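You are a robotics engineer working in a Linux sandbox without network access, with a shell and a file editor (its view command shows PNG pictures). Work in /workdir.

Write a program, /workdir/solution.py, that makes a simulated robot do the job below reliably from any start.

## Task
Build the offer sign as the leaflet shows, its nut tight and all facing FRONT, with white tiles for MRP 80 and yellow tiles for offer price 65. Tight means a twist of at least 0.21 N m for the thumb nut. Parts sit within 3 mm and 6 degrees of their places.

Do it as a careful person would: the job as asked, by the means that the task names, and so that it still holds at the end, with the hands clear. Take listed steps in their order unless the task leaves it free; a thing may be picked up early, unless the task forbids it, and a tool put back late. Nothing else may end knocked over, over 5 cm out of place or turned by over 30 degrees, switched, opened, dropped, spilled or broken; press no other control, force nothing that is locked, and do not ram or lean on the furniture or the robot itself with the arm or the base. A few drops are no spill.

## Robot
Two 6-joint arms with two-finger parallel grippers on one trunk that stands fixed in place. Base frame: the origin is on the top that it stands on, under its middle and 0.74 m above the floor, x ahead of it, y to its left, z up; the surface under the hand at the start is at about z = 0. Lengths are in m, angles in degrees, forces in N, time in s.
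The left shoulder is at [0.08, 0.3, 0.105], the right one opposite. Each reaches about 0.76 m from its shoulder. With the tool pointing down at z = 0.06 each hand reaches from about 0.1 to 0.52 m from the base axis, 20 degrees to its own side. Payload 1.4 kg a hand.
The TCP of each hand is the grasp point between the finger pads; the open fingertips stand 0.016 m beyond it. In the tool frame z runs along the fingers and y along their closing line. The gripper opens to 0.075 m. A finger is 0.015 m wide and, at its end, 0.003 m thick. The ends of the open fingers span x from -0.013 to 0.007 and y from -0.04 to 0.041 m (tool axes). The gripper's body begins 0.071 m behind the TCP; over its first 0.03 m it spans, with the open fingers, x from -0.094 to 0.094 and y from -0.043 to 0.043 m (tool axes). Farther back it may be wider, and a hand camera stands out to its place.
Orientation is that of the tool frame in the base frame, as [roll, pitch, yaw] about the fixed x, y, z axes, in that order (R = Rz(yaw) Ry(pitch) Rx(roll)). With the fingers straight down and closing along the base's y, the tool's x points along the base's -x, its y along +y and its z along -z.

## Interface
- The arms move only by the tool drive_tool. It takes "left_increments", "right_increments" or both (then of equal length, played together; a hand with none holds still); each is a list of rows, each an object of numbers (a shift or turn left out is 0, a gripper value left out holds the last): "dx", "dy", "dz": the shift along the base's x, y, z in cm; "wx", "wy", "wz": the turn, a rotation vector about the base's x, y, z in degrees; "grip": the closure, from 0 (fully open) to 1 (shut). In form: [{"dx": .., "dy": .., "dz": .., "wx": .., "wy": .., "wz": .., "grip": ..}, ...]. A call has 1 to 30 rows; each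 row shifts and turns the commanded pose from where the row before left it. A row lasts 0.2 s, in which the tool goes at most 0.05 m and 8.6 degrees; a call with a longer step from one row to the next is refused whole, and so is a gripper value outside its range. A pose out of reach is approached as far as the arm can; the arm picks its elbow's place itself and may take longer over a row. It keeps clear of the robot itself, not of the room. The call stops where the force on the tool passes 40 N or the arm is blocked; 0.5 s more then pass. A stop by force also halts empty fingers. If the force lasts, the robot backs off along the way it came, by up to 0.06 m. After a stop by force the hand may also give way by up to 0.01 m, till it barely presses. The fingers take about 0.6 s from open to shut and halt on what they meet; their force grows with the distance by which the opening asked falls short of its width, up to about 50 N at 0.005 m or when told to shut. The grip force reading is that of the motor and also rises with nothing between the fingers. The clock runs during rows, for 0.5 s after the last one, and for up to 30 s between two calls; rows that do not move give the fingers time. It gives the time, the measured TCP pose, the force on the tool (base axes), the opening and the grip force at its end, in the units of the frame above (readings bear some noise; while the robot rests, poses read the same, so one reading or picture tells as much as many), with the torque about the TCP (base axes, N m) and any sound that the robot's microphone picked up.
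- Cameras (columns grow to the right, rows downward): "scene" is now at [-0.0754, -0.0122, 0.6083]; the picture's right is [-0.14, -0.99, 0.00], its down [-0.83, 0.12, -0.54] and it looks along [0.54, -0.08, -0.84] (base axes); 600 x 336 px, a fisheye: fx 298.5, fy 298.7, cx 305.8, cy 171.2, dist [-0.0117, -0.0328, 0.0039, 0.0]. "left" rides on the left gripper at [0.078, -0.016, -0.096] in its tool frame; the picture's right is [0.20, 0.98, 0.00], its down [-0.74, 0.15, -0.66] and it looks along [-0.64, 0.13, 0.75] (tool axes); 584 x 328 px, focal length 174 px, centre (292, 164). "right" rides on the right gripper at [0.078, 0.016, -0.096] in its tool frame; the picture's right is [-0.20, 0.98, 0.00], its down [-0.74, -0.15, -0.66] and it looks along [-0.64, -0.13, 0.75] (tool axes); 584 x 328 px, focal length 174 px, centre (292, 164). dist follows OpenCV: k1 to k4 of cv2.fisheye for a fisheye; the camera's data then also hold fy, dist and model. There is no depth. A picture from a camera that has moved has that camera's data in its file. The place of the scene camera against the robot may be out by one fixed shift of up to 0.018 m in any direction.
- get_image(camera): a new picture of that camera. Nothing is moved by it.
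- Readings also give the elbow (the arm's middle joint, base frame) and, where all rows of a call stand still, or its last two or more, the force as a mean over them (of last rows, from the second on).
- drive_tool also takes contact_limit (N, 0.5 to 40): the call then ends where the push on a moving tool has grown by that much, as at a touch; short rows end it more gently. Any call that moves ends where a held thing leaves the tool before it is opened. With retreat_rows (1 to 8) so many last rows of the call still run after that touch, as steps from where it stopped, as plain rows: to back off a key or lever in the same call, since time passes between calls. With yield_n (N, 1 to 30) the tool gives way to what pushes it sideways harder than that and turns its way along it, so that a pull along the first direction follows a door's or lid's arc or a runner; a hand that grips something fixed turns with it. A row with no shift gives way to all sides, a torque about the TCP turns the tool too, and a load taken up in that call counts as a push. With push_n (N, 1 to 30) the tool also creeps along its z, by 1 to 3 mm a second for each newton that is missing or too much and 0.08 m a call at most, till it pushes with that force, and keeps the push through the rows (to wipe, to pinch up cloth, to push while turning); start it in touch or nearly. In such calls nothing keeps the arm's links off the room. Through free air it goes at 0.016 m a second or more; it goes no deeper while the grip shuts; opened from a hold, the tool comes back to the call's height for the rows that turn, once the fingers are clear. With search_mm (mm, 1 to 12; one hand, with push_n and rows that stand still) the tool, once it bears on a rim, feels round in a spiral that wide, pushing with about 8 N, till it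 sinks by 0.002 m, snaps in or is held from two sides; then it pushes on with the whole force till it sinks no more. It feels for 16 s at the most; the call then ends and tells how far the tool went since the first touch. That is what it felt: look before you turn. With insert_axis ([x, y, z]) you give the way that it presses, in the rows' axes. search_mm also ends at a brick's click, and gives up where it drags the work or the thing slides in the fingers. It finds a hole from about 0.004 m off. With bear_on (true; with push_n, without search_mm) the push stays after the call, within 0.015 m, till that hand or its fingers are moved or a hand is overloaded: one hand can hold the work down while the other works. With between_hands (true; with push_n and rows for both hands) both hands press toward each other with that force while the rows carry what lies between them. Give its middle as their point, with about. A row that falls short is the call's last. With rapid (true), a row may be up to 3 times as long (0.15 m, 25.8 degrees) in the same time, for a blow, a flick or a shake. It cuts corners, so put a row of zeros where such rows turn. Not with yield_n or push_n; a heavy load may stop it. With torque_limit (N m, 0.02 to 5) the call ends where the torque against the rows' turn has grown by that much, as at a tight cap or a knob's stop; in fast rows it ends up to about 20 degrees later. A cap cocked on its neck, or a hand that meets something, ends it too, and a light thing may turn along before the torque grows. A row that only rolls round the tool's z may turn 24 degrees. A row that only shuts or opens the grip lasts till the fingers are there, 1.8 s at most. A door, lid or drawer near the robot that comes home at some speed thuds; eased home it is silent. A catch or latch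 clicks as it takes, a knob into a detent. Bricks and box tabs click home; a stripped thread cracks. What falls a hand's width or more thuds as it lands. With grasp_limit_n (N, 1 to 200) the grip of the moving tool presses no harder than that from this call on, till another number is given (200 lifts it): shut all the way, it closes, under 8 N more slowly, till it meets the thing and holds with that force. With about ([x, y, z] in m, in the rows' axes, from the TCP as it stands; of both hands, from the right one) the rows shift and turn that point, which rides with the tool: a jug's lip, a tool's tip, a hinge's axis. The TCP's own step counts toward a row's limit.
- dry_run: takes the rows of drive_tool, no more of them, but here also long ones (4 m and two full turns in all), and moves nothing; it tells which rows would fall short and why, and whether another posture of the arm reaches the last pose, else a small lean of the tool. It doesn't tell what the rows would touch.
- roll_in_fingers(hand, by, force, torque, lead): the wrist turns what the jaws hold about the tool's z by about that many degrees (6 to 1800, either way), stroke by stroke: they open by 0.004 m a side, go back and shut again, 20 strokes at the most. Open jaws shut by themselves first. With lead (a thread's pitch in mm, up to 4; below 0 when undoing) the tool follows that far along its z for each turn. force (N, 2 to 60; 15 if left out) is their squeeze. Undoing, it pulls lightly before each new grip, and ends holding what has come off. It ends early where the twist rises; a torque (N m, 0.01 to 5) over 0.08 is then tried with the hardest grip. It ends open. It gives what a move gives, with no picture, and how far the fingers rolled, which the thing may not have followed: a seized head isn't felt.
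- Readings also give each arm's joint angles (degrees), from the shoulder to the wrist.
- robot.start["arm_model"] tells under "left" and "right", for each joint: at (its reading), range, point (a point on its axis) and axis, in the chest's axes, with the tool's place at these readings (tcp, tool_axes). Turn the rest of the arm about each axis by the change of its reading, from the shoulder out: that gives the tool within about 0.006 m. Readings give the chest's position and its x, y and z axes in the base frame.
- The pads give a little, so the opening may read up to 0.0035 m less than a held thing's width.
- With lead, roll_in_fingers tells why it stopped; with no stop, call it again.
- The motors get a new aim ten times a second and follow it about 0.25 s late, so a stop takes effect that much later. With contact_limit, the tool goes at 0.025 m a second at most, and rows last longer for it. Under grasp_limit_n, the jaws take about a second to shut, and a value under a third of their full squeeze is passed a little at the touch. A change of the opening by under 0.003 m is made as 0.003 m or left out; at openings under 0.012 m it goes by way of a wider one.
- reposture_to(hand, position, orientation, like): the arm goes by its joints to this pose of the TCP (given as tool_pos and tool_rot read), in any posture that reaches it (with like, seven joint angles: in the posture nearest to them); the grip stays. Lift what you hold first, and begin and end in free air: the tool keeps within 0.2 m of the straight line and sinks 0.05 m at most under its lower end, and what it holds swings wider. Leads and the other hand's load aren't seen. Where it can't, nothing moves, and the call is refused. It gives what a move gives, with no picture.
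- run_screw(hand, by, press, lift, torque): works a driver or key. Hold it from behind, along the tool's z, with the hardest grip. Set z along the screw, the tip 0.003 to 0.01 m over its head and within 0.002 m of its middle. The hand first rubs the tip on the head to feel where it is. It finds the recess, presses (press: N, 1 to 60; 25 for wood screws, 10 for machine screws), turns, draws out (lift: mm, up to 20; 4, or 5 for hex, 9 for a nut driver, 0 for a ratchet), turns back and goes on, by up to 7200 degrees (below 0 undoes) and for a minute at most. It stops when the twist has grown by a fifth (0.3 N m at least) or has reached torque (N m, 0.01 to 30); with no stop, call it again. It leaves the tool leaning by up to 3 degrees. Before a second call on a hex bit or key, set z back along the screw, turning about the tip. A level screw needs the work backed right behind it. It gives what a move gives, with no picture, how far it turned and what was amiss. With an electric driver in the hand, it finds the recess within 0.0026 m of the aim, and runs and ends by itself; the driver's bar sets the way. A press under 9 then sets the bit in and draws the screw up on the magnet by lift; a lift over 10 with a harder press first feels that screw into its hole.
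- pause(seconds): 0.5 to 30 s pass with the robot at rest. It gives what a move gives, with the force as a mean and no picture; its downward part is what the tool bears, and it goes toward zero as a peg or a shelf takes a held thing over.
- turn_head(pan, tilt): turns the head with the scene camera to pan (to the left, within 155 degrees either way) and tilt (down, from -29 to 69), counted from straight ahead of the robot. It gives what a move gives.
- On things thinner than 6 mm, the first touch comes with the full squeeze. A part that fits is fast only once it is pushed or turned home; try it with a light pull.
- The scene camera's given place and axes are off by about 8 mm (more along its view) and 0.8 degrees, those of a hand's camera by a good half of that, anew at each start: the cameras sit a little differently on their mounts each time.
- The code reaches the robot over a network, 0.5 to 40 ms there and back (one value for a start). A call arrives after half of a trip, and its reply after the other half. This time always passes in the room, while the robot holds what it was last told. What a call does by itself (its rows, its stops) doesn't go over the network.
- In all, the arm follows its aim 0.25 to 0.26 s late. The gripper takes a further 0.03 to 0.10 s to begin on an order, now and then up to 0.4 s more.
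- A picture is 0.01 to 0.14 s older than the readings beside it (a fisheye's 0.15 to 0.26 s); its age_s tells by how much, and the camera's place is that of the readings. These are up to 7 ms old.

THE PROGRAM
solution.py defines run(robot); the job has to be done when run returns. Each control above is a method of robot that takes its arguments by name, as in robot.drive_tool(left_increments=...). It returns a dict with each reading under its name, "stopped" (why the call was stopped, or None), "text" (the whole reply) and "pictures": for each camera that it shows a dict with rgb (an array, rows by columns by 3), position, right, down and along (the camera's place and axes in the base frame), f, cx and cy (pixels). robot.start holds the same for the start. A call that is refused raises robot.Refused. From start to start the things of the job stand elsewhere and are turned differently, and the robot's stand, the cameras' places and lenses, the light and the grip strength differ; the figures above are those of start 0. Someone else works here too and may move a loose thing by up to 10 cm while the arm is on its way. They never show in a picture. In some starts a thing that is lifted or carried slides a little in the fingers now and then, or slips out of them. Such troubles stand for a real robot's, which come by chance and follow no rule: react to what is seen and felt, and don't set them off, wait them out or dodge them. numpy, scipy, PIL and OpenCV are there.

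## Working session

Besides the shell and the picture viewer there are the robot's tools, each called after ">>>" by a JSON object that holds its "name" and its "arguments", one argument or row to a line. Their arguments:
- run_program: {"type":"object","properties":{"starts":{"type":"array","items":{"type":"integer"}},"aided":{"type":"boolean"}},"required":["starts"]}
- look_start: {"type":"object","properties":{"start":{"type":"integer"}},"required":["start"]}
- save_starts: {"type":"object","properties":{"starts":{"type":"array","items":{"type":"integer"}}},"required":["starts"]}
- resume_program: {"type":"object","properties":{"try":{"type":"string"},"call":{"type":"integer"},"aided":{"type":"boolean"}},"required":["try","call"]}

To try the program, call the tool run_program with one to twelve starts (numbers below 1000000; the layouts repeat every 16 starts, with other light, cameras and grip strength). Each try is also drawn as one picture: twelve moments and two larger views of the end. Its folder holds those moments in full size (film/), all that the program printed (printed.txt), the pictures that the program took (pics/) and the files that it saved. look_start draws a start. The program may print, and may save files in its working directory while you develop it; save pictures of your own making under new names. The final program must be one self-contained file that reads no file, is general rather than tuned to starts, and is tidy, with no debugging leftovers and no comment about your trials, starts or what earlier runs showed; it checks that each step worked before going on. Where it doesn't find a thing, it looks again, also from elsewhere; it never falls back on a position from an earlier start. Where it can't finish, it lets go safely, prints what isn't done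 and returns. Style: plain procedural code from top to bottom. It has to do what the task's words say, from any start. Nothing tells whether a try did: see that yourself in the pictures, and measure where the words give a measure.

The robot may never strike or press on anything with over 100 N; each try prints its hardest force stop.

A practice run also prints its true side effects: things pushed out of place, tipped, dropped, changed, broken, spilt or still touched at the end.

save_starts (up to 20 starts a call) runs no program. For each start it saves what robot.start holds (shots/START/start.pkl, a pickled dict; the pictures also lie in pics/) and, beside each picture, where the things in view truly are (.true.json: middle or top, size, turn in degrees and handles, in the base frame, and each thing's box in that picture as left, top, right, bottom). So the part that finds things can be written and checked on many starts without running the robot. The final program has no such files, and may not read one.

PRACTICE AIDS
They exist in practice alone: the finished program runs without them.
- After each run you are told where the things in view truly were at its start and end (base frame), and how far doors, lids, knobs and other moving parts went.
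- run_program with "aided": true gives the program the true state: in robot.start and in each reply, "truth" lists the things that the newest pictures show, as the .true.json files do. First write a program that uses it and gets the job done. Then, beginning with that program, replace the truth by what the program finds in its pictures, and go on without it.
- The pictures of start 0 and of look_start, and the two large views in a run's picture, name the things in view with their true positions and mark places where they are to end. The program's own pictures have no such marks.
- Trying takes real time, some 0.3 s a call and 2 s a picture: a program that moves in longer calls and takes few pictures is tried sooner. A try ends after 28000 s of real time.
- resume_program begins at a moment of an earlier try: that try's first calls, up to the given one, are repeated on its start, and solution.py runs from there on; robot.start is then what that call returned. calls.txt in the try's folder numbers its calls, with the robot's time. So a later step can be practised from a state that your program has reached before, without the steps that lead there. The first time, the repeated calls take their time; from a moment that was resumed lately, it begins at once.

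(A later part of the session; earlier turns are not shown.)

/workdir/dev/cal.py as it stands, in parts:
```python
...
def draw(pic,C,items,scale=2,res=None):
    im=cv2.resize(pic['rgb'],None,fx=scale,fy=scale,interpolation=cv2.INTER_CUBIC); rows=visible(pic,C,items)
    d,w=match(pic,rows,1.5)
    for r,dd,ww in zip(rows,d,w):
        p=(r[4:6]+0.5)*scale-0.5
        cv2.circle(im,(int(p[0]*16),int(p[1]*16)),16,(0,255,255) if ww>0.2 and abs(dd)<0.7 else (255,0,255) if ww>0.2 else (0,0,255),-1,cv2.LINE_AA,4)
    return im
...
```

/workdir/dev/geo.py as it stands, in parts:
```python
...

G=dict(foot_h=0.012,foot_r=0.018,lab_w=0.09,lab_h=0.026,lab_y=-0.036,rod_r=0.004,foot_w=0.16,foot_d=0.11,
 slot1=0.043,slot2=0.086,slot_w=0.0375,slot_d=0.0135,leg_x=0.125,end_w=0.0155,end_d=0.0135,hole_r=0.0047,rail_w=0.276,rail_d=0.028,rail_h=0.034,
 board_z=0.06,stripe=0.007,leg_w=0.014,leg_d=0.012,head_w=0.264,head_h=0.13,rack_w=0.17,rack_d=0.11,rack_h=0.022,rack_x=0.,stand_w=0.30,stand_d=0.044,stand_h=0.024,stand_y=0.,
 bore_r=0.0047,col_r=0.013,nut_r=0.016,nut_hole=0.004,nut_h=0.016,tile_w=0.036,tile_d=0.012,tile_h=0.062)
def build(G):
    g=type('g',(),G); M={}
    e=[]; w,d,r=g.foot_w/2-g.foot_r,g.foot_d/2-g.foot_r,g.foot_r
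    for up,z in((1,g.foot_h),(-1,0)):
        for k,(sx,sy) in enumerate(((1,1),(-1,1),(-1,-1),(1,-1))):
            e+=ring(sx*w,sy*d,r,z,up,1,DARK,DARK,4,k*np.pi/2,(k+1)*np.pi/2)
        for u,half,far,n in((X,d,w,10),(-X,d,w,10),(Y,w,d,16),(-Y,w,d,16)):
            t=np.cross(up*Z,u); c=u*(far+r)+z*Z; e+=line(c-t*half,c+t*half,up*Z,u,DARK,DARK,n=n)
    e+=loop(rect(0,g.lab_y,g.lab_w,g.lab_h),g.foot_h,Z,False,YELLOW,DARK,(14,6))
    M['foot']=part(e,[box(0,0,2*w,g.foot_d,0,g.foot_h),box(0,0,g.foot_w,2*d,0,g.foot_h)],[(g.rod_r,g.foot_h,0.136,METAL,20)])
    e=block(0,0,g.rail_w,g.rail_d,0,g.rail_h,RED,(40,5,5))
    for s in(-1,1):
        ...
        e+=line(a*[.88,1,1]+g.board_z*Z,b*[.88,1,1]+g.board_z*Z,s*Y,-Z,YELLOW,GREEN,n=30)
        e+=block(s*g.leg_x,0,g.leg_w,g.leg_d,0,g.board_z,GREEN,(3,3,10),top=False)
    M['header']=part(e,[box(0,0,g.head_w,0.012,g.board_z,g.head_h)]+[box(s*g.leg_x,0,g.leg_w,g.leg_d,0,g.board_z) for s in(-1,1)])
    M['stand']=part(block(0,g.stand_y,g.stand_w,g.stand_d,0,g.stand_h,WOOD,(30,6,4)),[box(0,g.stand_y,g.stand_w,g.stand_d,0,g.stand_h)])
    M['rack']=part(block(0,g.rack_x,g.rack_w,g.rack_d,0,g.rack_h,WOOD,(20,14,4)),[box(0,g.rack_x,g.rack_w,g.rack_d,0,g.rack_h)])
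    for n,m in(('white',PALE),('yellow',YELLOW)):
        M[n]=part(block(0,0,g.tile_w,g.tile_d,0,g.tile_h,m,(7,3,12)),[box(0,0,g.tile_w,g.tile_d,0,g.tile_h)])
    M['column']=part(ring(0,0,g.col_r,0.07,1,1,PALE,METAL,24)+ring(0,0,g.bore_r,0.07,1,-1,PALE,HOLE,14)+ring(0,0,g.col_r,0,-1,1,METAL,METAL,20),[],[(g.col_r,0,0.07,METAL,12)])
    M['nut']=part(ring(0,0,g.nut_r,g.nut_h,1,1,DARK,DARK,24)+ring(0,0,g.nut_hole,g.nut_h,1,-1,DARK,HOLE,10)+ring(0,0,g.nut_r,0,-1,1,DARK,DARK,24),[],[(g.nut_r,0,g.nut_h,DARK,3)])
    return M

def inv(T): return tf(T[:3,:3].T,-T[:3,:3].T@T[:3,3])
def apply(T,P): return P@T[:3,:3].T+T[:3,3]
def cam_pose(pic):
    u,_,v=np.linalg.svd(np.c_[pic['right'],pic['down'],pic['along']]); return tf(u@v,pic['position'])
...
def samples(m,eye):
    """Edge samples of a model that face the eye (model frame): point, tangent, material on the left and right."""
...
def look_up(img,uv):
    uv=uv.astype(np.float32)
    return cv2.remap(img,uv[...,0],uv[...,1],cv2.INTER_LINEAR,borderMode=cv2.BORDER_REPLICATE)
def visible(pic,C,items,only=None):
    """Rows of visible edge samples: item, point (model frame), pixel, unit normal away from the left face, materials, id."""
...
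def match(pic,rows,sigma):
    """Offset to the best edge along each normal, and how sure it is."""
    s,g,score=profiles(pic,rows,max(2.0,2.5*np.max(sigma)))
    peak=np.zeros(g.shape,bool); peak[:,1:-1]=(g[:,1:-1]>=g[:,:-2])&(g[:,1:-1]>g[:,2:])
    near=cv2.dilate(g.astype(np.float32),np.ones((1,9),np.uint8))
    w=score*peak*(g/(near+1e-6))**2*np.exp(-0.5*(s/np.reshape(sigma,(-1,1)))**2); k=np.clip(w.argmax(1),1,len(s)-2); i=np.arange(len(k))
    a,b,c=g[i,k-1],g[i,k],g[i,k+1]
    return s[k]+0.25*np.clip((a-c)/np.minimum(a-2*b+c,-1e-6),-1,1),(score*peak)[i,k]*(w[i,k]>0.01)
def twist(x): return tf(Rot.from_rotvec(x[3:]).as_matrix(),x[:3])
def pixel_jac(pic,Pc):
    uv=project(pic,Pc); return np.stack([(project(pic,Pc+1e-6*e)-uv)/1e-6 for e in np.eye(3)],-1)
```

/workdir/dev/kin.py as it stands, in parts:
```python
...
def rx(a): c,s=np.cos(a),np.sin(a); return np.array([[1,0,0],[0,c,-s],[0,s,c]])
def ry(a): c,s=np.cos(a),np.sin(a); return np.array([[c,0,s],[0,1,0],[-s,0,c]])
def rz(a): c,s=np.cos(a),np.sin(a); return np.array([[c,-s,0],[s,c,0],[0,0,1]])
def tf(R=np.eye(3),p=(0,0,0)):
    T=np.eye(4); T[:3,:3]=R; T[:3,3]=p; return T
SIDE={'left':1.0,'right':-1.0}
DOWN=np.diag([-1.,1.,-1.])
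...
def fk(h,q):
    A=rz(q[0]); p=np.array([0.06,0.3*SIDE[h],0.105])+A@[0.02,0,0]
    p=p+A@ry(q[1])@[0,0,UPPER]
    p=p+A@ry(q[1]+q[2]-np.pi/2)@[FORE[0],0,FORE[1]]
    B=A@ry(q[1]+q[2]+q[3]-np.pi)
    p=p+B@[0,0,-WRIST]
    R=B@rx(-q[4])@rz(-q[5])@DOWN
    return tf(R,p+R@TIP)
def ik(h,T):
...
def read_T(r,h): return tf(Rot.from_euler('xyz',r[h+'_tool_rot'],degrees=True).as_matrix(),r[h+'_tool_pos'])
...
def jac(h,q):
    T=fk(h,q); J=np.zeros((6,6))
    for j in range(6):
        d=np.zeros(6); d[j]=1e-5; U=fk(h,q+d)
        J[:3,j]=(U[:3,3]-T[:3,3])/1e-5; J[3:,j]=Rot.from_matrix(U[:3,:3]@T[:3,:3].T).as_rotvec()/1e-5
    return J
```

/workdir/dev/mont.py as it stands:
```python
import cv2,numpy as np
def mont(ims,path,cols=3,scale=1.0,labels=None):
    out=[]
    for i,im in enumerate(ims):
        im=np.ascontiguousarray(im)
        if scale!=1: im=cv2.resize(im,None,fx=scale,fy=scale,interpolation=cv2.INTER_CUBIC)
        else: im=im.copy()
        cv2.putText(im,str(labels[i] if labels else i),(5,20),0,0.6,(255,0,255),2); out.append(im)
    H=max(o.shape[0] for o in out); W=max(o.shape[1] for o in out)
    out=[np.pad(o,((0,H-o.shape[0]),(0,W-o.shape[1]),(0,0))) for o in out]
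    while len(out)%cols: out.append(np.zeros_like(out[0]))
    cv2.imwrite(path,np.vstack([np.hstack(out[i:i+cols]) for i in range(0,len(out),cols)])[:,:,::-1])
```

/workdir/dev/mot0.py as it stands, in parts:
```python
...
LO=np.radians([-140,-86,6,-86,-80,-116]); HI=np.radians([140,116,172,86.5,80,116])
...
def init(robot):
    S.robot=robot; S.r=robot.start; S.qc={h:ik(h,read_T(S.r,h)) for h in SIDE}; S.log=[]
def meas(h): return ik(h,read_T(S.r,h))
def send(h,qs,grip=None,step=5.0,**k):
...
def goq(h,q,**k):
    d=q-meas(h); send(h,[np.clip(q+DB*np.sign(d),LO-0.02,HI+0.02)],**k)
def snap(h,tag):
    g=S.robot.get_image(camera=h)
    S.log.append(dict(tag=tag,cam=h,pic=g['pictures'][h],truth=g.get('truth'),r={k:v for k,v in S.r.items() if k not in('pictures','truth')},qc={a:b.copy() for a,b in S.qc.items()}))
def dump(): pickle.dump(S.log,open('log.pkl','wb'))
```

View /workdir/v/a.png

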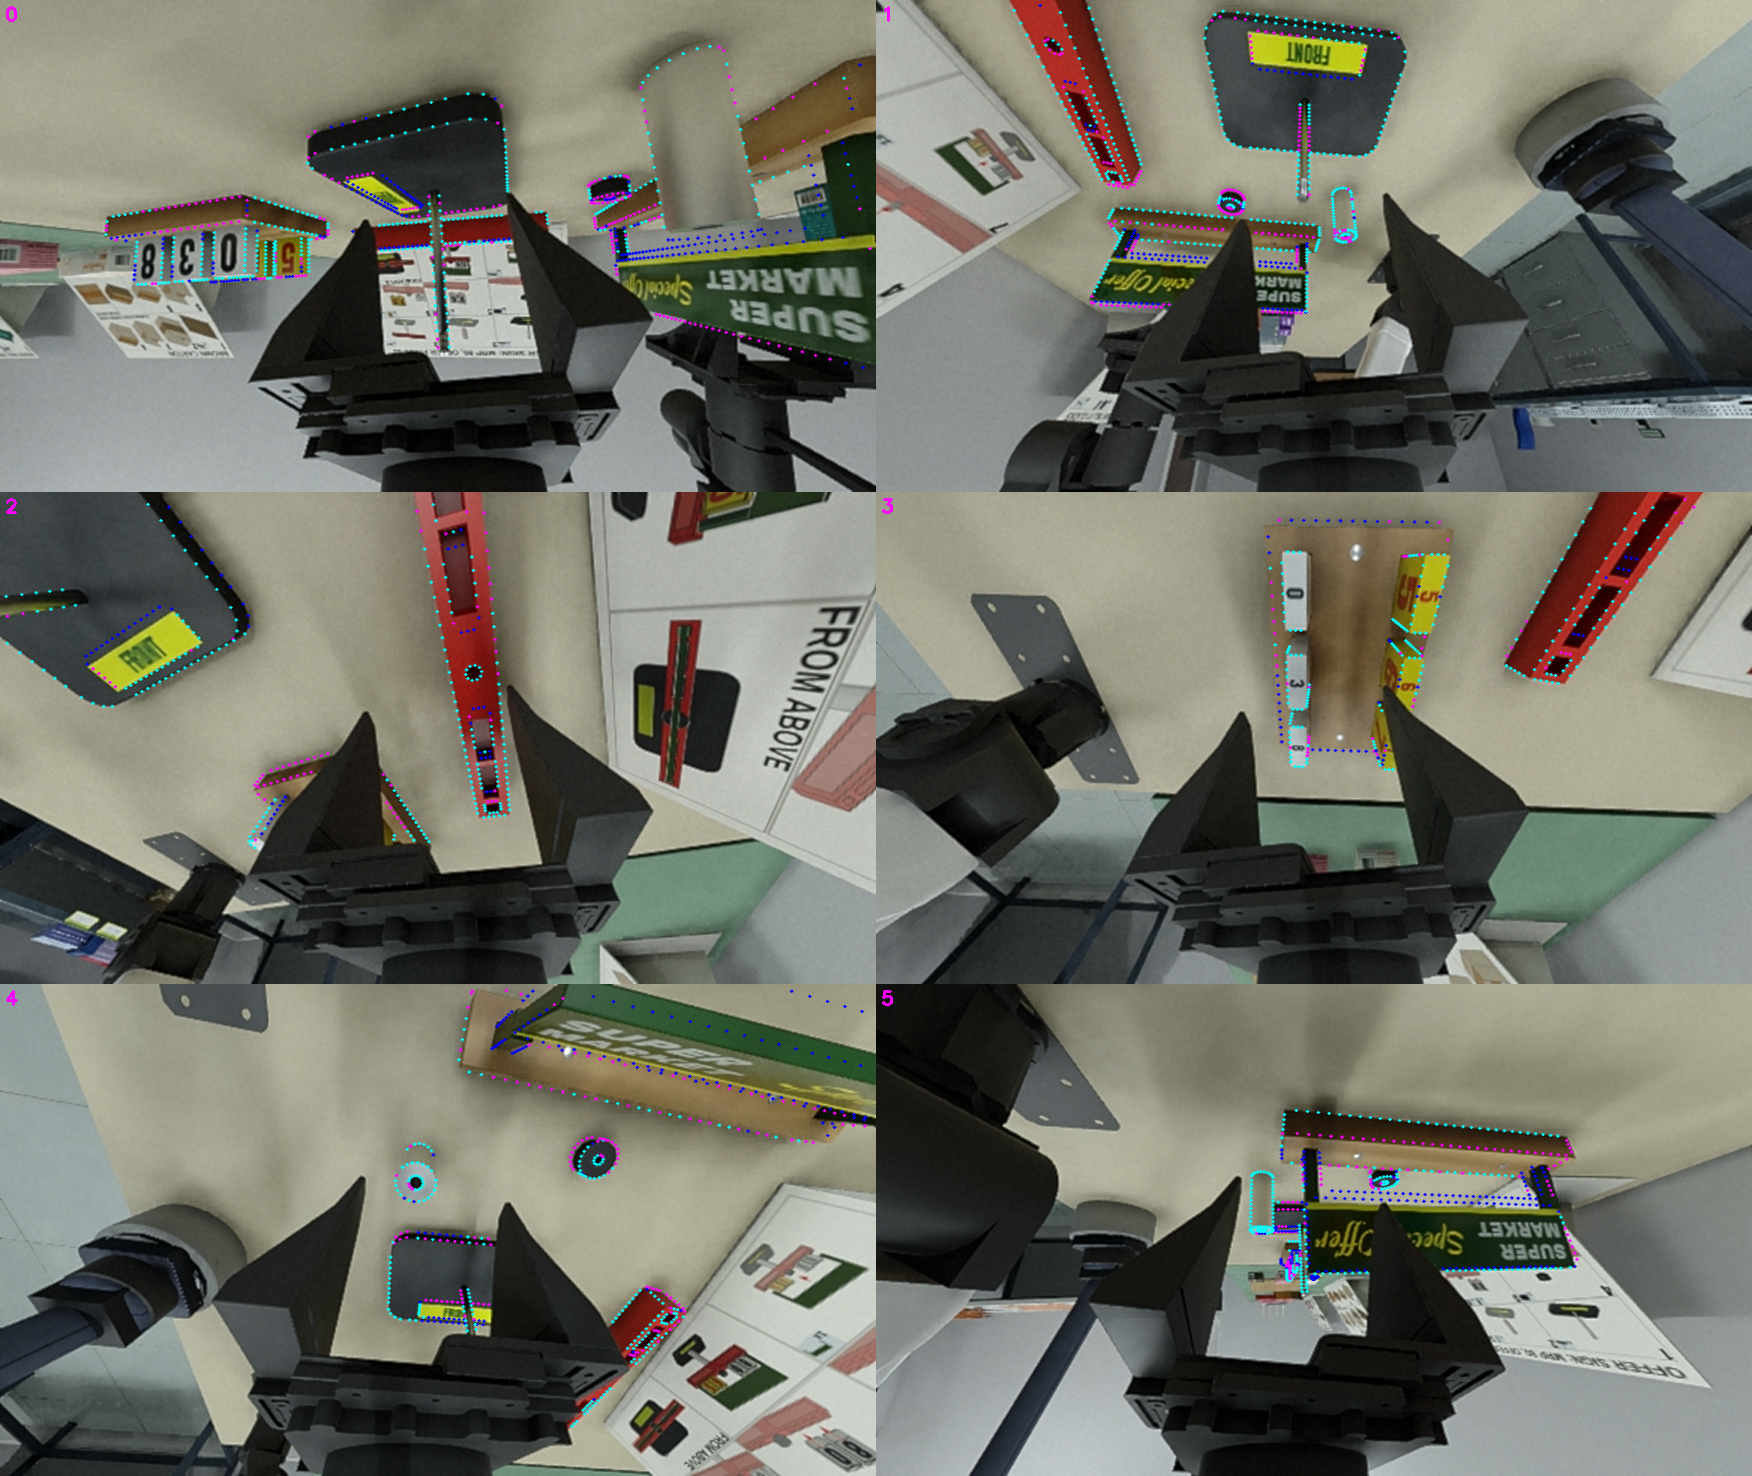

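```bash
cd /workdir/dev; cat > ba.py <<'EOF'
from cal import *
def bundle(L,poses,G,free,sigmas,dof,verbose=True):
    """L: pictures with C and 'names' {pose key: model key}; poses: dict key->T"""
    keys=list(poses); off={}; n=0
    for k in keys: off[k]=n; n+=6
    gi=n; n+=len(free); bi=n; n+=1; ci=n; n+=6*len(L); bias=0
    for sg in sigmas:
        M=build(G); Md=[build({**G,f:G[f]+1e-5}) for f in free]; Js=[];ds=[];ws=[];info=[]
        for i,l in enumerate(L):
            pic=l['pic']; C=l['C']; ks=list(l['names']); items=[(M[l['names'][k]],poses[k]) for k in ks]
            rows=visible(pic,C,items); d,w=match(pic,rows,sg); J=np.zeros((len(rows),n))
            lum=pic['im'].mean(2); sgn=np.sign(look_up(lum,(rows[:,4:6]+1.5*rows[:,6:8])[None])[0]-look_up(lum,(rows[:,4:6]-1.5*rows[:,6:8])[None])[0])
            J[:,bi]=sgn; d=d-bias*sgn
            for j,k in enumerate(ks):
                s=np.flatnonzero(rows[:,0]==j)
                if not len(s): continue
                A=inv(C)@poses[k]; Pc=apply(A,rows[s,1:4]); g=np.einsum('ni,nij->nj',rows[s,6:8],pixel_jac(pic,Pc))
                J[s,ci+6*i:ci+6*i+6]=-np.c_[g,np.cross(Pc,g)]; go=g@A[:3,:3]
                J[s,off[k]:off[k]+6]=np.c_[go,np.cross(rows[s,1:4],go)]
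                eye=inv(A)[:3,3]
                for f,m in enumerate(Md):
                    sm=samples(m[l['names'][k]],eye); tab=np.full((2000,3),np.nan); tab[sm[:,8].astype(int)]=sm[:,:3]
                    J[s,gi+f]=np.nan_to_num((go*(tab[rows[s,10].astype(int)]-rows[s,1:4])).sum(1)/1e-5)
                info+=[(i,k)]*len(s)
            Js.append(J);ds.append(d);ws.append(w)
        J=np.vstack(Js);d=np.concatenate(ds);w=np.concatenate(ws); x=np.zeros(n)
        pr=np.r_[np.concatenate([1/np.array(dof(k))**2 for k in keys]),[1/0.003**2]*len(free),1,np.tile([1e3]*3+[1e2]*3,len(L))]
        for it in range(4):
            ww=w/(1+((d-J@x)/(0.4*sg))**2); A=J.T@(J*ww[:,None])+np.diag(pr); x=np.linalg.solve(A,J.T@(ww*d))
        for k in keys: poses[k]=poses[k]@twist(x[off[k]:off[k]+6])
        for f,k in enumerate(free): G[k]+=x[gi+f]
        bias+=x[bi]
        for i,l in enumerate(L): l['C']=l['C']@twist(x[ci+6*i:ci+6*i+6])
    r=d-J@x; ok=(w>0.2)&(abs(r)<1); sd=np.sqrt(np.diag(np.linalg.inv(A)))*0.4
    print('inliers',ok.mean(),'rms',r[ok].std(),'bias',bias)
    print(', '.join('%s %.2f(%.2f)'%(k,G[k]*1e3,sd[gi+f]*1e3) for f,k in enumerate(free)))
    for k in keys: print(k,(poses[k][:3,3]*1e3).round(1),Rot.from_matrix(poses[k][:3,:3]).as_euler('xyz',degrees=True).round(1))
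EOF
cat > c2.py <<'EOF'
from ba import *
L=pickle.load(open('L8.pkl','rb'))[1:]
G.update(board_z=0.072,lab_y=-0.04,lab_h=0.022,slot1=0.05,slot2=0.094,rack_w=0.164,rack_d=0.104,leg_w=0.012)
poses={}
for l in L:
    l['names']={}
    for k,(m,T) in l['it'].items():
        if k=='rail' and T[0,3]>0.48: k='rail2'
        l['names'][k]=m; poses[k]=T
poses['header']=tf(rx(np.radians(4)),[0.385,0.2265,0.006])
def dof(k):
    e=1e-6
    if k=='rack': return [e]*6
    if k=='header' or k[0]=='t': return [1e-3,1e-3,e,0.03,0.003,0.02]
    if k in('nut','column'): return [1e-3,1e-3,e,e,e,e]
    return [1e-3,1e-3,e,e,e,0.02]
free=[k for k in G if k not in('rack_x','stand_y')]
bundle(L,poses,G,free,(4,3,3,2,2,1.5,1.5,1,1,1),dof)
pickle.dump((L,poses,G),open('B8.pkl','wb')); M=build(G)
ims=[draw(l['pic'],l['C'],[(M[m],poses[k]) for k,m in l['names'].items()],1.5) for l in [L[i-1] for i in(1,8,15,22)]]
mont(ims,'../v/a.png',2)
EOF
time python3 c2.py
```

```text
inliers 0.7991696616681125 rms 0.28938233699212995 bias -0.2141394352827241
foot_h 15.43(0.05), foot_r 18.13(0.21), lab_w 90.18(0.16), lab_h 20.29(0.08), lab_y -37.94(0.06), rod_r 3.97(0.02), foot_w 158.98(0.13), foot_d 108.91(0.10), slot1 51.99(0.06), slot2 94.03(0.07), slot_w 37.49(0.08), slot_d 13.42(0.07), leg_x 126.17(0.07), end_w 13.48(0.15), end_d 13.39(0.18), hole_r 4.70(0.07), rail_w 275.44(0.16), rail_d 27.83(0.05), rail_h 33.72(0.05), board_z 71.12(0.07), stripe 5.62(0.07), leg_w 11.72(0.11), leg_d 11.47(0.13), head_w 260.63(0.18), head_h 129.59(0.07), rack_w 164.82(0.14), rack_d 115.01(0.10), rack_h 21.78(0.06), stand_w 300.26(0.21), stand_d 40.01(0.09), stand_h 27.81(0.05), bore_r 4.46(0.06), col_r 13.02(0.02), nut_r 15.44(0.05), nut_hole 4.12(0.11), nut_h 15.85(0.07), tile_w 35.56(0.05), tile_d 11.78(0.04), tile_h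 61.80(0.06)
foot [282.8   6.4   0. ] [-0.  -0.   3.5]
column [216.3 130.7  -0. ] [ -0.  -0. -20.]
rail [465.5 -16.6  -0. ] [ 0.   0.  82.8]
rack [ 325. -240.   -0.] [  0.   0. -90.]
t0 [ 290. -190.    6.] [  0.1   0.1 -89.8]
t1 [ 290.  -240.3    6. ] [  0.1  -0.2 -90.1]
t2 [ 289.9 -290.     6. ] [ -0.   -0.1 -89.7]
t3 [ 360. -190.    6.] [  0.1  -0.  -90.4]
t4 [ 360. -240.    6.] [  0.1   0.  -90. ]
t5 [ 360. -290.    6.] [  0.1  -0.  -89.6]
header [385.2 225.9   6. ] [3.4 0.  0. ]
stand [385.2 225.1  -0. ] [ 0. -0.  0.]
nut [365.1 159.1   0. ] [  0.   0. 111.]
rail2 [ 492.1 -109.7    0. ] [ 0.  -0.  82.4]
real	0m24.826s
user	0m26.607s
sys	0m0.716s
```

View /workdir/v/a.png

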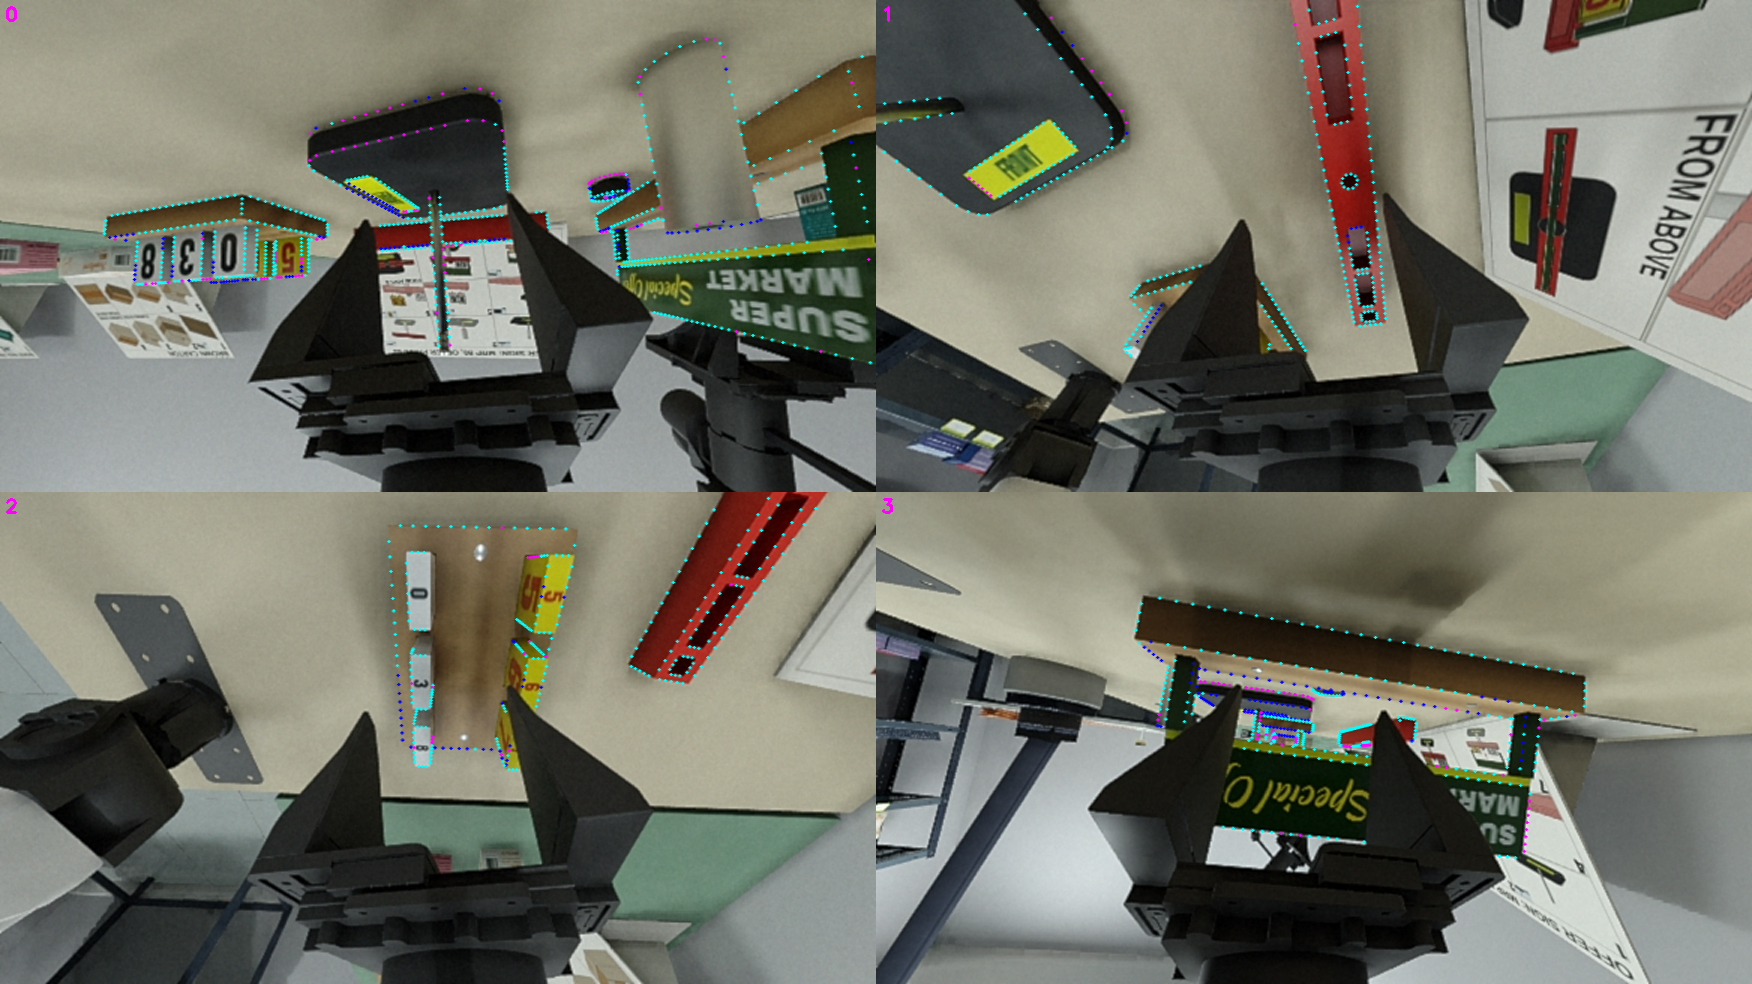

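```bash
cd /workdir/dev; sed -i 's/for up,z in((1,g.foot_h),(-1,0)):/for up,z in((1,g.foot_h),(-1,g.foot_z)):/; s/^G=dict(foot_h=0.012,/G=dict(foot_z=0.003,nut_z=0.0,foot_h=0.012,/; s/ring(0,0,g.nut_r,0,-1,1/ring(0,0,g.nut_r,g.nut_z,-1,1/' geo.py
cat > c3.py <<'EOF'
from ba import *
L,poses,G2=pickle.load(open('B8.pkl','rb')); G.update(G2); G['head_w']=0.264
def dof(k):
    e=1e-6
    if k=='rack': return [e]*6
    if k=='header' or k[0]=='t': return [1e-3,1e-3,e,0.03,0.003,0.02]
    if k in('nut','column'): return [1e-3,1e-3,e,e,e,e]
    return [1e-3,1e-3,e,e,e,0.02]
free=[k for k in G if k not in('rack_x','stand_y')]
bundle(L,poses,G,free,(2,1.5,1.5,1,1,1),dof)
pickle.dump((L,poses,G),open('B8b.pkl','wb'))
def c(i,x,y,w=140,h=110): return L[i-1]['pic']['rgb'][::-1,::-1][y:y+h,x:x+w]
mont([c(22,100,70),c(22,300,130),c(4,210,170),c(23,100,200),c(6,230,180),c(20,430,200)],'../v/a.png',scale=4)
EOF
python3 c3.py | head -2
cat > c4.py <<'EOF'
from cal import *
from scipy.optimize import least_squares
np.set_printoptions(precision=2,suppress=True,linewidth=200)
L,poses,G=pickle.load(open('B8b.pkl','rb'))
def grav(h,q):
    # torque shapes: point mass at hand, plus links
    T=fk(h,q); J=jac(h,q); p=T[:3,:3]@np.array([-0.03,0,-0.12]); F=np.array([0,0,-1.])
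    t=J.T@np.r_[F,np.cross(p,F)]
    t[1]+=0.6*0.264*np.sin(q[1])+0.5*0.25*np.cos(q[1]+q[2]-np.pi/2-0.24); t[2]+=0.5*0.25*np.cos(q[1]+q[2]-np.pi/2-0.24)
    return t
for h in SIDE:
    S=[l for l in L if l['cam']==h]; Q=[ik(h,read_T(l['r'],h)) for l in S]
    mounts=[inv(read_T(l['r'],h))@cam_pose(l['pic']) for l in S]; print(h,np.mean([m[:3,3] for m in mounts],0)*1e3,np.std([m[:3,3] for m in mounts],0)*1e3)
    Mo=tf(Rot.from_matrix([m[:3,:3] for m in mounts]).mean().as_matrix(),np.mean([m[:3,3] for m in mounts],0)); print(Mo.round(5).tolist())
    tau=np.array([grav(h,q) for q in Q]); lag=np.array([np.tanh((l['qc'][h]-q)/0.005) for l,q in zip(S,Q)])
    def res(x,use,raw=False):
        out=[]
        for l,q,t,g in zip(S,Q,tau,lag):
            C=twist(np.r_[x[24:27]*1e-3,np.radians(x[27:30])]*use[3])@fk(h,q+np.radians(x[:6]+use[0]*x[12:18]*t+use[1]*x[18:24]*g+use[2]*x[30:36]*np.tanh(t/0.005)))@Mo@twist(np.r_[x[6:9]*1e-3,np.radians(x[9:12])])
            E=inv(C)@l['C']; out.append(np.r_[E[:3,3]*1e3,Rot.from_matrix(E[:3,:3]).as_rotvec(degrees=True)*4])
        if raw: return np.array(out)/[1,1,1,4,4,4]
        return np.r_[np.ravel(out),x[:6]/3,x[6:9]/3,x[9:12]/0.4,x[12:18]/20,x[18:24]/2,x[24:27]/3,x[27:30]/0.5,x[30:]/2]
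    for use in ((0,0,0,0),(1,0,0,0),(1,1,0,0),(1,0,1,0),(1,1,1,0),(1,1,1,1)):
        x=least_squares(res,np.zeros(36),args=(use,)).x; r=res(x,use,True)
        print(use,'rms',np.sqrt((r**2).mean(0)),'\n   off',x[:6],'mount',x[6:12],'\n   flex',x[12:18],'lash',x[18:24],'glash',x[30:],'base',x[24:30])
EOF
python3 c4.py
```

```text
inliers 0.8128136811450524 rms 0.2816740237586398 bias -0.20952074362223802
foot_z 2.57(0.07), nut_z 3.71(0.15), foot_h 15.43(0.05), foot_r 18.34(0.19), lab_w 90.06(0.16), lab_h 20.28(0.08), lab_y -37.89(0.06), rod_r 3.96(0.02), foot_w 159.06(0.12), foot_d 109.06(0.09), slot1 51.96(0.06), slot2 93.96(0.07), slot_w 37.46(0.08), slot_d 13.40(0.07), leg_x 126.09(0.07), end_w 13.46(0.15), end_d 13.38(0.18), hole_r 4.69(0.07), rail_w 275.27(0.16), rail_d 27.81(0.05), rail_h 33.70(0.05), board_z 71.13(0.07), stripe 5.61(0.07), leg_w 11.71(0.11), leg_d 11.43(0.13), head_w 260.46(0.18), head_h 129.54(0.07), rack_w 164.74(0.14), rack_d 114.95(0.10), rack_h 21.77(0.06), stand_w 300.05(0.21), stand_d 39.92(0.09), stand_h 27.81(0.05), bore_r 4.45(0.06), col_r 13.02(0.02), nut_r 15.47(0.05), nut_hole 4.12(0.10), nut_h 15.90(0.07), tile_w 35.55(0.05), tile_d 11.78(0.04), tile_h 61.77(0.06)
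left [ 79.12 -16.2  -97.53] [0.52 1.08 0.56]
[[0.20207, -0.73933, -0.6423, 0.07912], [0.97937, 0.15198, 0.13317, -0.0162], [-0.00084, -0.65596, 0.75479, -0.09753], [0.0, 0.0, 0.0, 1.0]]
(0, 0, 0, 0) rms [3.28 4.21 2.7  0.28 0.3  0.2 ] 
   off [-0.39  2.29 -4.01  5.08 -2.98  2.79] mount [ 1.23 -4.54 10.2   0.32  0.09  0.07] 
   flex [0. 0. 0. 0. 0. 0.] lash [0. 0. 0. 0. 0. 0.] glash [0. 0. 0. 0. 0. 0.] base [0. 0. 0. 0. 0. 0.]
(1, 0, 0, 0) rms [3.09 3.46 2.05 0.35 0.25 0.36] 
   off [-0.31  3.67 -2.86  4.81 -3.35  2.96] mount [ 0.33 -3.96  9.35  0.66  0.15  0.18] 
   flex [ -0.    -4.2   -2.96  -0.56 -38.08  23.91] lash [0. 0. 0. 0. 0. 0.] glash [0. 0. 0. 0. 0. 0.] base [0. 0. 0. 0. 0. 0.]
(1, 1, 0, 0) rms [2.91 3.36 2.22 0.33 0.26 0.35] 
   off [-0.37  3.75 -2.32  5.48 -3.3   2.93] mount [ 0.17 -3.92  8.67  0.74  0.19  0.21] 
   flex [  0.    -4.51  -4.69  -1.11 -37.34  29.82] lash [-0.24  0.05  0.17  0.82  0.08 -0.13] glash [0. 0. 0. 0. 0. 0.] base [0. 0. 0. 0. 0. 0.]
(1, 0, 1, 0) rms [3.03 3.48 1.96 0.33 0.3  0.37] 
   off [-0.29  2.59 -1.98  4.89 -3.36  2.96] mount [ 0.32 -4.24  9.52  0.63  0.17  0.19] 
   flex [  0.    -4.35  -3.22  -0.93 -20.04   4.4 ] lash [-0.  0. -0.  0. -0. -0.] glash [ 0.    1.15 -0.88 -0.03 -0.39  0.35] base [ 0.  0.  0. -0. -0. -0.]
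(1, 1, 1, 0) rms [2.79 3.37 2.18 0.32 0.3  0.36] 
   off [-0.39  2.65 -1.68  5.78 -3.32  2.91] mount [ 0.17 -4.1   8.71  0.71  0.22  0.24] 
   flex [ -0.    -4.7   -4.5   -4.57 -25.25   6.58] lash [-0.29  0.07  0.15  1.11  0.05 -0.2 ] glash [-0.    1.18 -0.75  0.06 -0.28  0.51] base [-0. -0.  0. -0.  0.  0.]
(1, 1, 1, 1) rms [0.81 0.5  0.58 0.19 0.14 0.08] 
   off [ 0.83  0.26 -0.28  3.6  -3.19  2.72] mount [ 1.26  3.53 -1.    0.39  0.05  0.04] 
   flex [-0.    0.35  1.2   1.12 -5.3   2.42] lash [ 0.01 -0.06 -0.    0.2  -0.05  0.04] glash [-0.    0.11 -0.13  0.08  0.05 -0.02] base [ 7.67 -5.14 -1.21 -0.04 -0.48 -1.25]
right [ 78.37  16.18 -96.23] [0.29 0.3  0.17]
[[-0.204, -0.73836, -0.64282, 0.07837], [0.97897, -0.15426, -0.1335, 0.01618], [-0.00059, -0.65653, 0.7543, -0.09623], [0.0, 0.0, 0.0, 1.0]]
(0, 0, 0, 0) rms [1.02 1.4  0.9  0.24 0.19 0.33] 
   off [ 0.03 -0.02  0.46  0.02  0.92  1.81] mount [ 0.85  3.2  -6.02 -0.23 -0.03 -0.03] 
   flex [0. 0. 0. 0. 0. 0.] lash [0. 0. 0. 0. 0. 0.] glash [0. 0. 0. 0. 0. 0.] base [0. 0. 0. 0. 0. 0.]
(1, 0, 0, 0) rms [0.89 1.32 0.78 0.18 0.18 0.28] 
   off [ 0.07  0.02 -1.16  0.12  0.9   1.88] mount [ 0.74  2.55 -5.38 -0.25 -0.01 -0.01] 
   flex [-0.   -0.07  3.63  8.73 -9.37 -4.56] lash [0. 0. 0. 0. 0. 0.] glash [0. 0. 0. 0. 0. 0.] base [0. 0. 0. 0. 0. 0.]
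(1, 1, 0, 0) rms [0.53 0.88 0.55 0.13 0.16 0.22] 
   off [ 0.11 -0.29  1.18 -0.17  0.91  1.92] mount [ 0.71  3.73 -6.4  -0.33  0.04  0.03] 
   flex [  0.     1.05  -2.07   6.62 -17.5   -4.51] lash [-0.25 -0.26  0.1  -0.03 -0.26 -0.17] glash [0. 0. 0. 0. 0. 0.] base [0. 0. 0. 0. 0. 0.]
(1, 0, 1, 0) rms [0.86 1.3  0.83 0.15 0.18 0.29] 
   off [ 0.07  0.04 -0.93  0.1   0.9   1.88] mount [ 0.76  2.63 -5.45 -0.24  0.    0.  ] 
   flex [ 0.   -0.14  4.17  5.22 -7.87  0.38] lash [-0. -0. -0.  0. -0. -0.] glash [-0.    0.02 -0.42  0.12 -0.04 -0.26] base [-0. -0.  0.  0. -0.  0.]
(1, 1, 1, 0) rms [0.51 0.86 0.52 0.11 0.17 0.22] 
   off [ 0.11 -0.18  0.76 -0.2   0.91  1.92] mount [ 0.74  3.81 -6.47 -0.32  0.04  0.04] 
   flex [ -0.     0.98  -1.81   3.39 -16.09   0.14] lash [-0.25 -0.26  0.1  -0.03 -0.26 -0.16] glash [-0.   -0.08  0.34  0.11 -0.03 -0.25] base [ 0.  0. -0.  0. -0. -0.]
(1, 1, 1, 1) rms [0.23 0.25 0.18 0.06 0.05 0.06] 
   off [-0.06  0.25  0.05 -0.01  0.53  2.05] mount [ 0.48  2.34 -5.14 -0.21 -0.01  0.01] 
   flex [0.   0.68 0.81 3.28 0.99 0.11] lash [-0.17 -0.08 -0.01 -0.05 -0.17 -0.03] glash [-0.    0.11  0.02  0.06  0.08 -0.02] base [ 1.55 -0.97  0.07  0.02 -0.92  0.19]
```

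View /workdir/v/a.png

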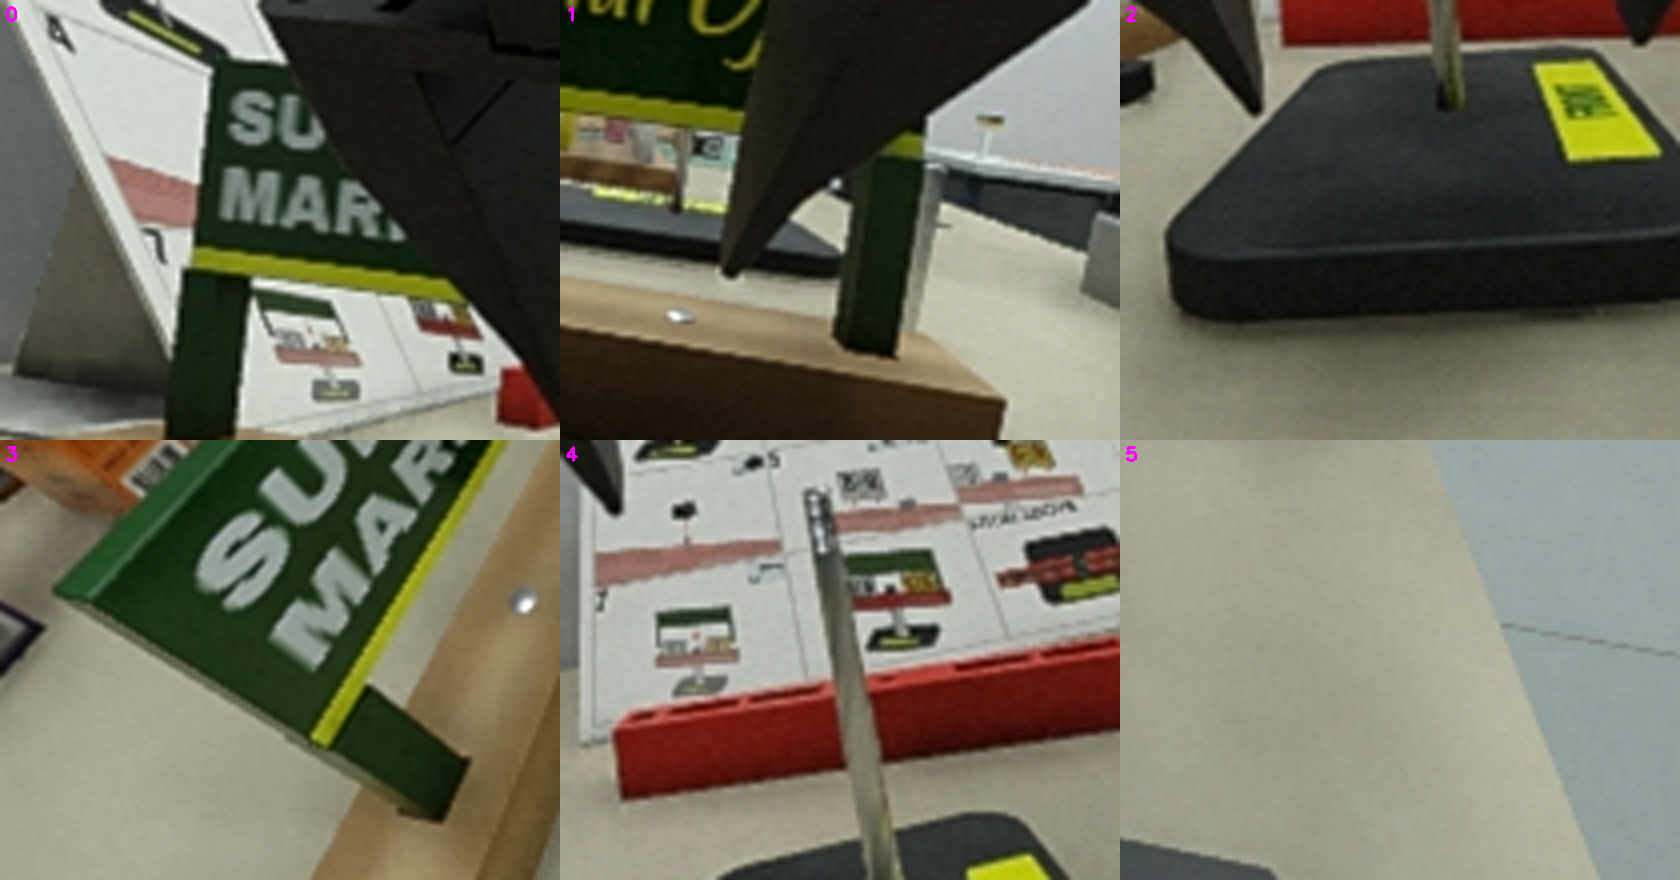

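```bash
cd /workdir; cat dev/kin.py dev/mot0.py > solution.py; cat >> solution.py <<'EOF'
def tool(p,head,pitch,roll=0): return tf(rz(np.radians(head))@ry(-np.radians(pitch))@rz(np.radians(roll))@DOWN,p)
def okq(q): return q is not None and (q>LO).all() and (q<HI).all()
def run(robot):
    init(robot); rng=np.random.default_rng(2)
    for h in SIDE: goq(h,np.radians([0,5,70,65,0,0]))
    for h in SIDE: goq(h,np.radians([30*SIDE[h],-10,80,65,0,0]))
    robot.turn_head(pan=0,tilt=60); snap('scene','scene')
    for h in SIDE:
        n=0
        while n<14:
            T=tool([rng.uniform(0.2,0.42),rng.uniform(-0.1,0.25)*SIDE[h],rng.uniform(0.18,0.24)],rng.uniform(-150,150),rng.uniform(-35,35),rng.uniform(-60,60)); q=ik(h,T)
            if not okq(q) or abs(q[4])>0.7 or q[1]<-0.4: continue
            c=T[:3,3]+T[:3,:3]@[0.078,0,-0.096]; a=T[:3,:3]@[-0.35,0,0.93]; p=c-a*c[2]/a[2]
            if a[2]>-0.5 or not(0.2<p[0]<0.45 and -0.25<p[1]<0.2): continue
            q0=meas(h)
            if min(fk(h,q0+(q-q0)*t)[2,3] for t in np.linspace(0,1,9))<0.175: continue
            goq(h,q,grip=[0,0.6,0.85,1,0.3,0,0.55][n%7]); send(h,[S.qc[h]]); snap(h,'cal'); n+=1
        send(h,[np.radians([-20*SIDE[h],0,70,60,0,0])],grip=0)
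        goq(h,np.radians([30*SIDE[h],-10,80,65,0,0]))
    for h in SIDE:
        goq(h,np.radians([0,-10,85,15,0,0]))
        for g in (0,0.3,0.6,0.85,1): send(h,[S.qc[h]]*3,grip=g); snap(h,'wall')
        send(h,[S.qc[h]]*3,grip=0)
    q=ik('right',tool([0.33,-0.07,0.33],75,50)); print(np.degrees(q)); goq('right',q)
    for roll in(0,90,-90,45):
        q=ik('left',tool([0.44,0.10,0.33],-10,88,roll)); print(np.degrees(q)); goq('left',q); snap('right','other')
    dump()
EOF
```

```text
(no output)
```

>>> {"name": "run_program", "arguments": {
  "starts": [12],
  "aided": true
}}

```text
start 12: the program ran to its end; ended at 211 s after 130 calls; force stops 0; side effects: none; picture: runs/006_start12/film.png
truly, at the start (base frame, m): sign foot middle [0.21, 0.082, 0.068], turned 142.0 degrees; sign column middle [0.265, -0.113, 0.035], turned -36.0 degrees; price rail middle [0.464, -0.178, 0.017], turned 110.0 degrees; zero tile middle [0.29, -0.19, 0.037], turned -90.0 degrees; eight tile middle [0.29, -0.29, 0.037], turned -90.0 degrees; five tile middle [0.36, -0.19, 0.037], turned -90.0 degrees; six tile middle [0.36, -0.24, 0.037], turned -90.0 degrees; header board middle [0.385, 0.222, 0.071], turned 0.0 degrees; thumb nut middle [0.367, 0.073, 0.008], turned -118.0 degrees; seven tile middle [0.36, -0.29, 0.037], turned -90.0 degrees; three tile middle [0.29, -0.24, 0.037], turned -90.0 degrees; rose soap carton middle [0.421, 0.46, 0.043], turned -93.0 degrees; moth ball carton middle [0.343, 0.46, 0.037], turned -89.0 degrees; flush block carton middle [0.499, 0.46, 0.035], turned -88.0 degrees; air freshener carton middle [0.265, 0.46, 0.039], turned -86.0 degrees; rose soap carton middle [0.421, 0.555, 0.043], turned -88.0 degrees
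truly, at the end (base frame, m): sign foot middle [0.21, 0.082, 0.068], turned 142.0 degrees; sign column middle [0.265, -0.113, 0.035], turned -36.0 degrees; price rail middle [0.464, -0.178, 0.017], turned 110.0 degrees; zero tile middle [0.29, -0.19, 0.037], turned -90.0 degrees; eight tile middle [0.29, -0.29, 0.037], turned -90.0 degrees; five tile middle [0.36, -0.19, 0.037], turned -90.0 degrees; six tile middle [0.36, -0.24, 0.037], turned -90.0 degrees; header board middle [0.385, 0.222, 0.071], turned 0.0 degrees; thumb nut middle [0.367, 0.073, 0.008], turned -118.0 degrees; three tile middle [0.29, -0.24, 0.037], turned -90.0 degrees; leaflet middle [0.665, -0.062, 0.133], turned -87.0 degrees; seven tile middle [0.36, -0.29, 0.037], turned -90.0 degrees
truly, parts that move: brown carton left top flap turns from 90 (shut) to 0 (open) degrees: 0 at the start, 0 to 0 on the way, 0 at the end; brown carton left wall turns from 90 (shut) to 0 (open) degrees: 2 at the start, 2 to 2 on the way, 2 at the end
[ 28.78828659   3.4868372   61.14497431  75.85618709 -33.57367481
 -33.8445044 ]
[-38.19749272 -14.92122221 113.53959464  -6.3493246  -28.17878148
  -1.07193508]
[-29.71157539 -19.43663429 126.6994436  -15.13843007 -19.69907082
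 -90.71637672]
[-45.78334225  -9.94147164 119.62995157 -17.22361946 -35.75818878
  88.55903486]
[-32.27081964 -18.16585735 118.77990775  -8.45297666 -22.25652635
 -45.81884803]
```

```bash
cd /workdir; python3 -c "
import sys; sys.path.insert(0,'dev')
from mont import *
import pickle
L=pickle.load(open('runs/006_start12/log.pkl','rb'))
def g(im): return (255*(im/255.)**0.55).astype(np.uint8)
W=[l for l in L if l['tag']=='wall']; O=[l for l in L if l['tag']=='other']
print([(l['cam'],l['r'][l['cam']+'_width']) for l in W])
mont([g(W[i]['pic']['rgb'][110:,150:450]) for i in(5,7,9)]+[g(O[i]['pic']['rgb'][::-1,::-1][60:278,200:500]) for i in(0,1,2)],'v/a.png',scale=2)
"
```

```text
[('left', 0.075), ('left', 0.053), ('left', 0.03), ('left', 0.0111), ('left', 0.0), ('right', 0.075), ('right', 0.053), ('right', 0.03), ('right', 0.0111), ('right', 0.0)]
```

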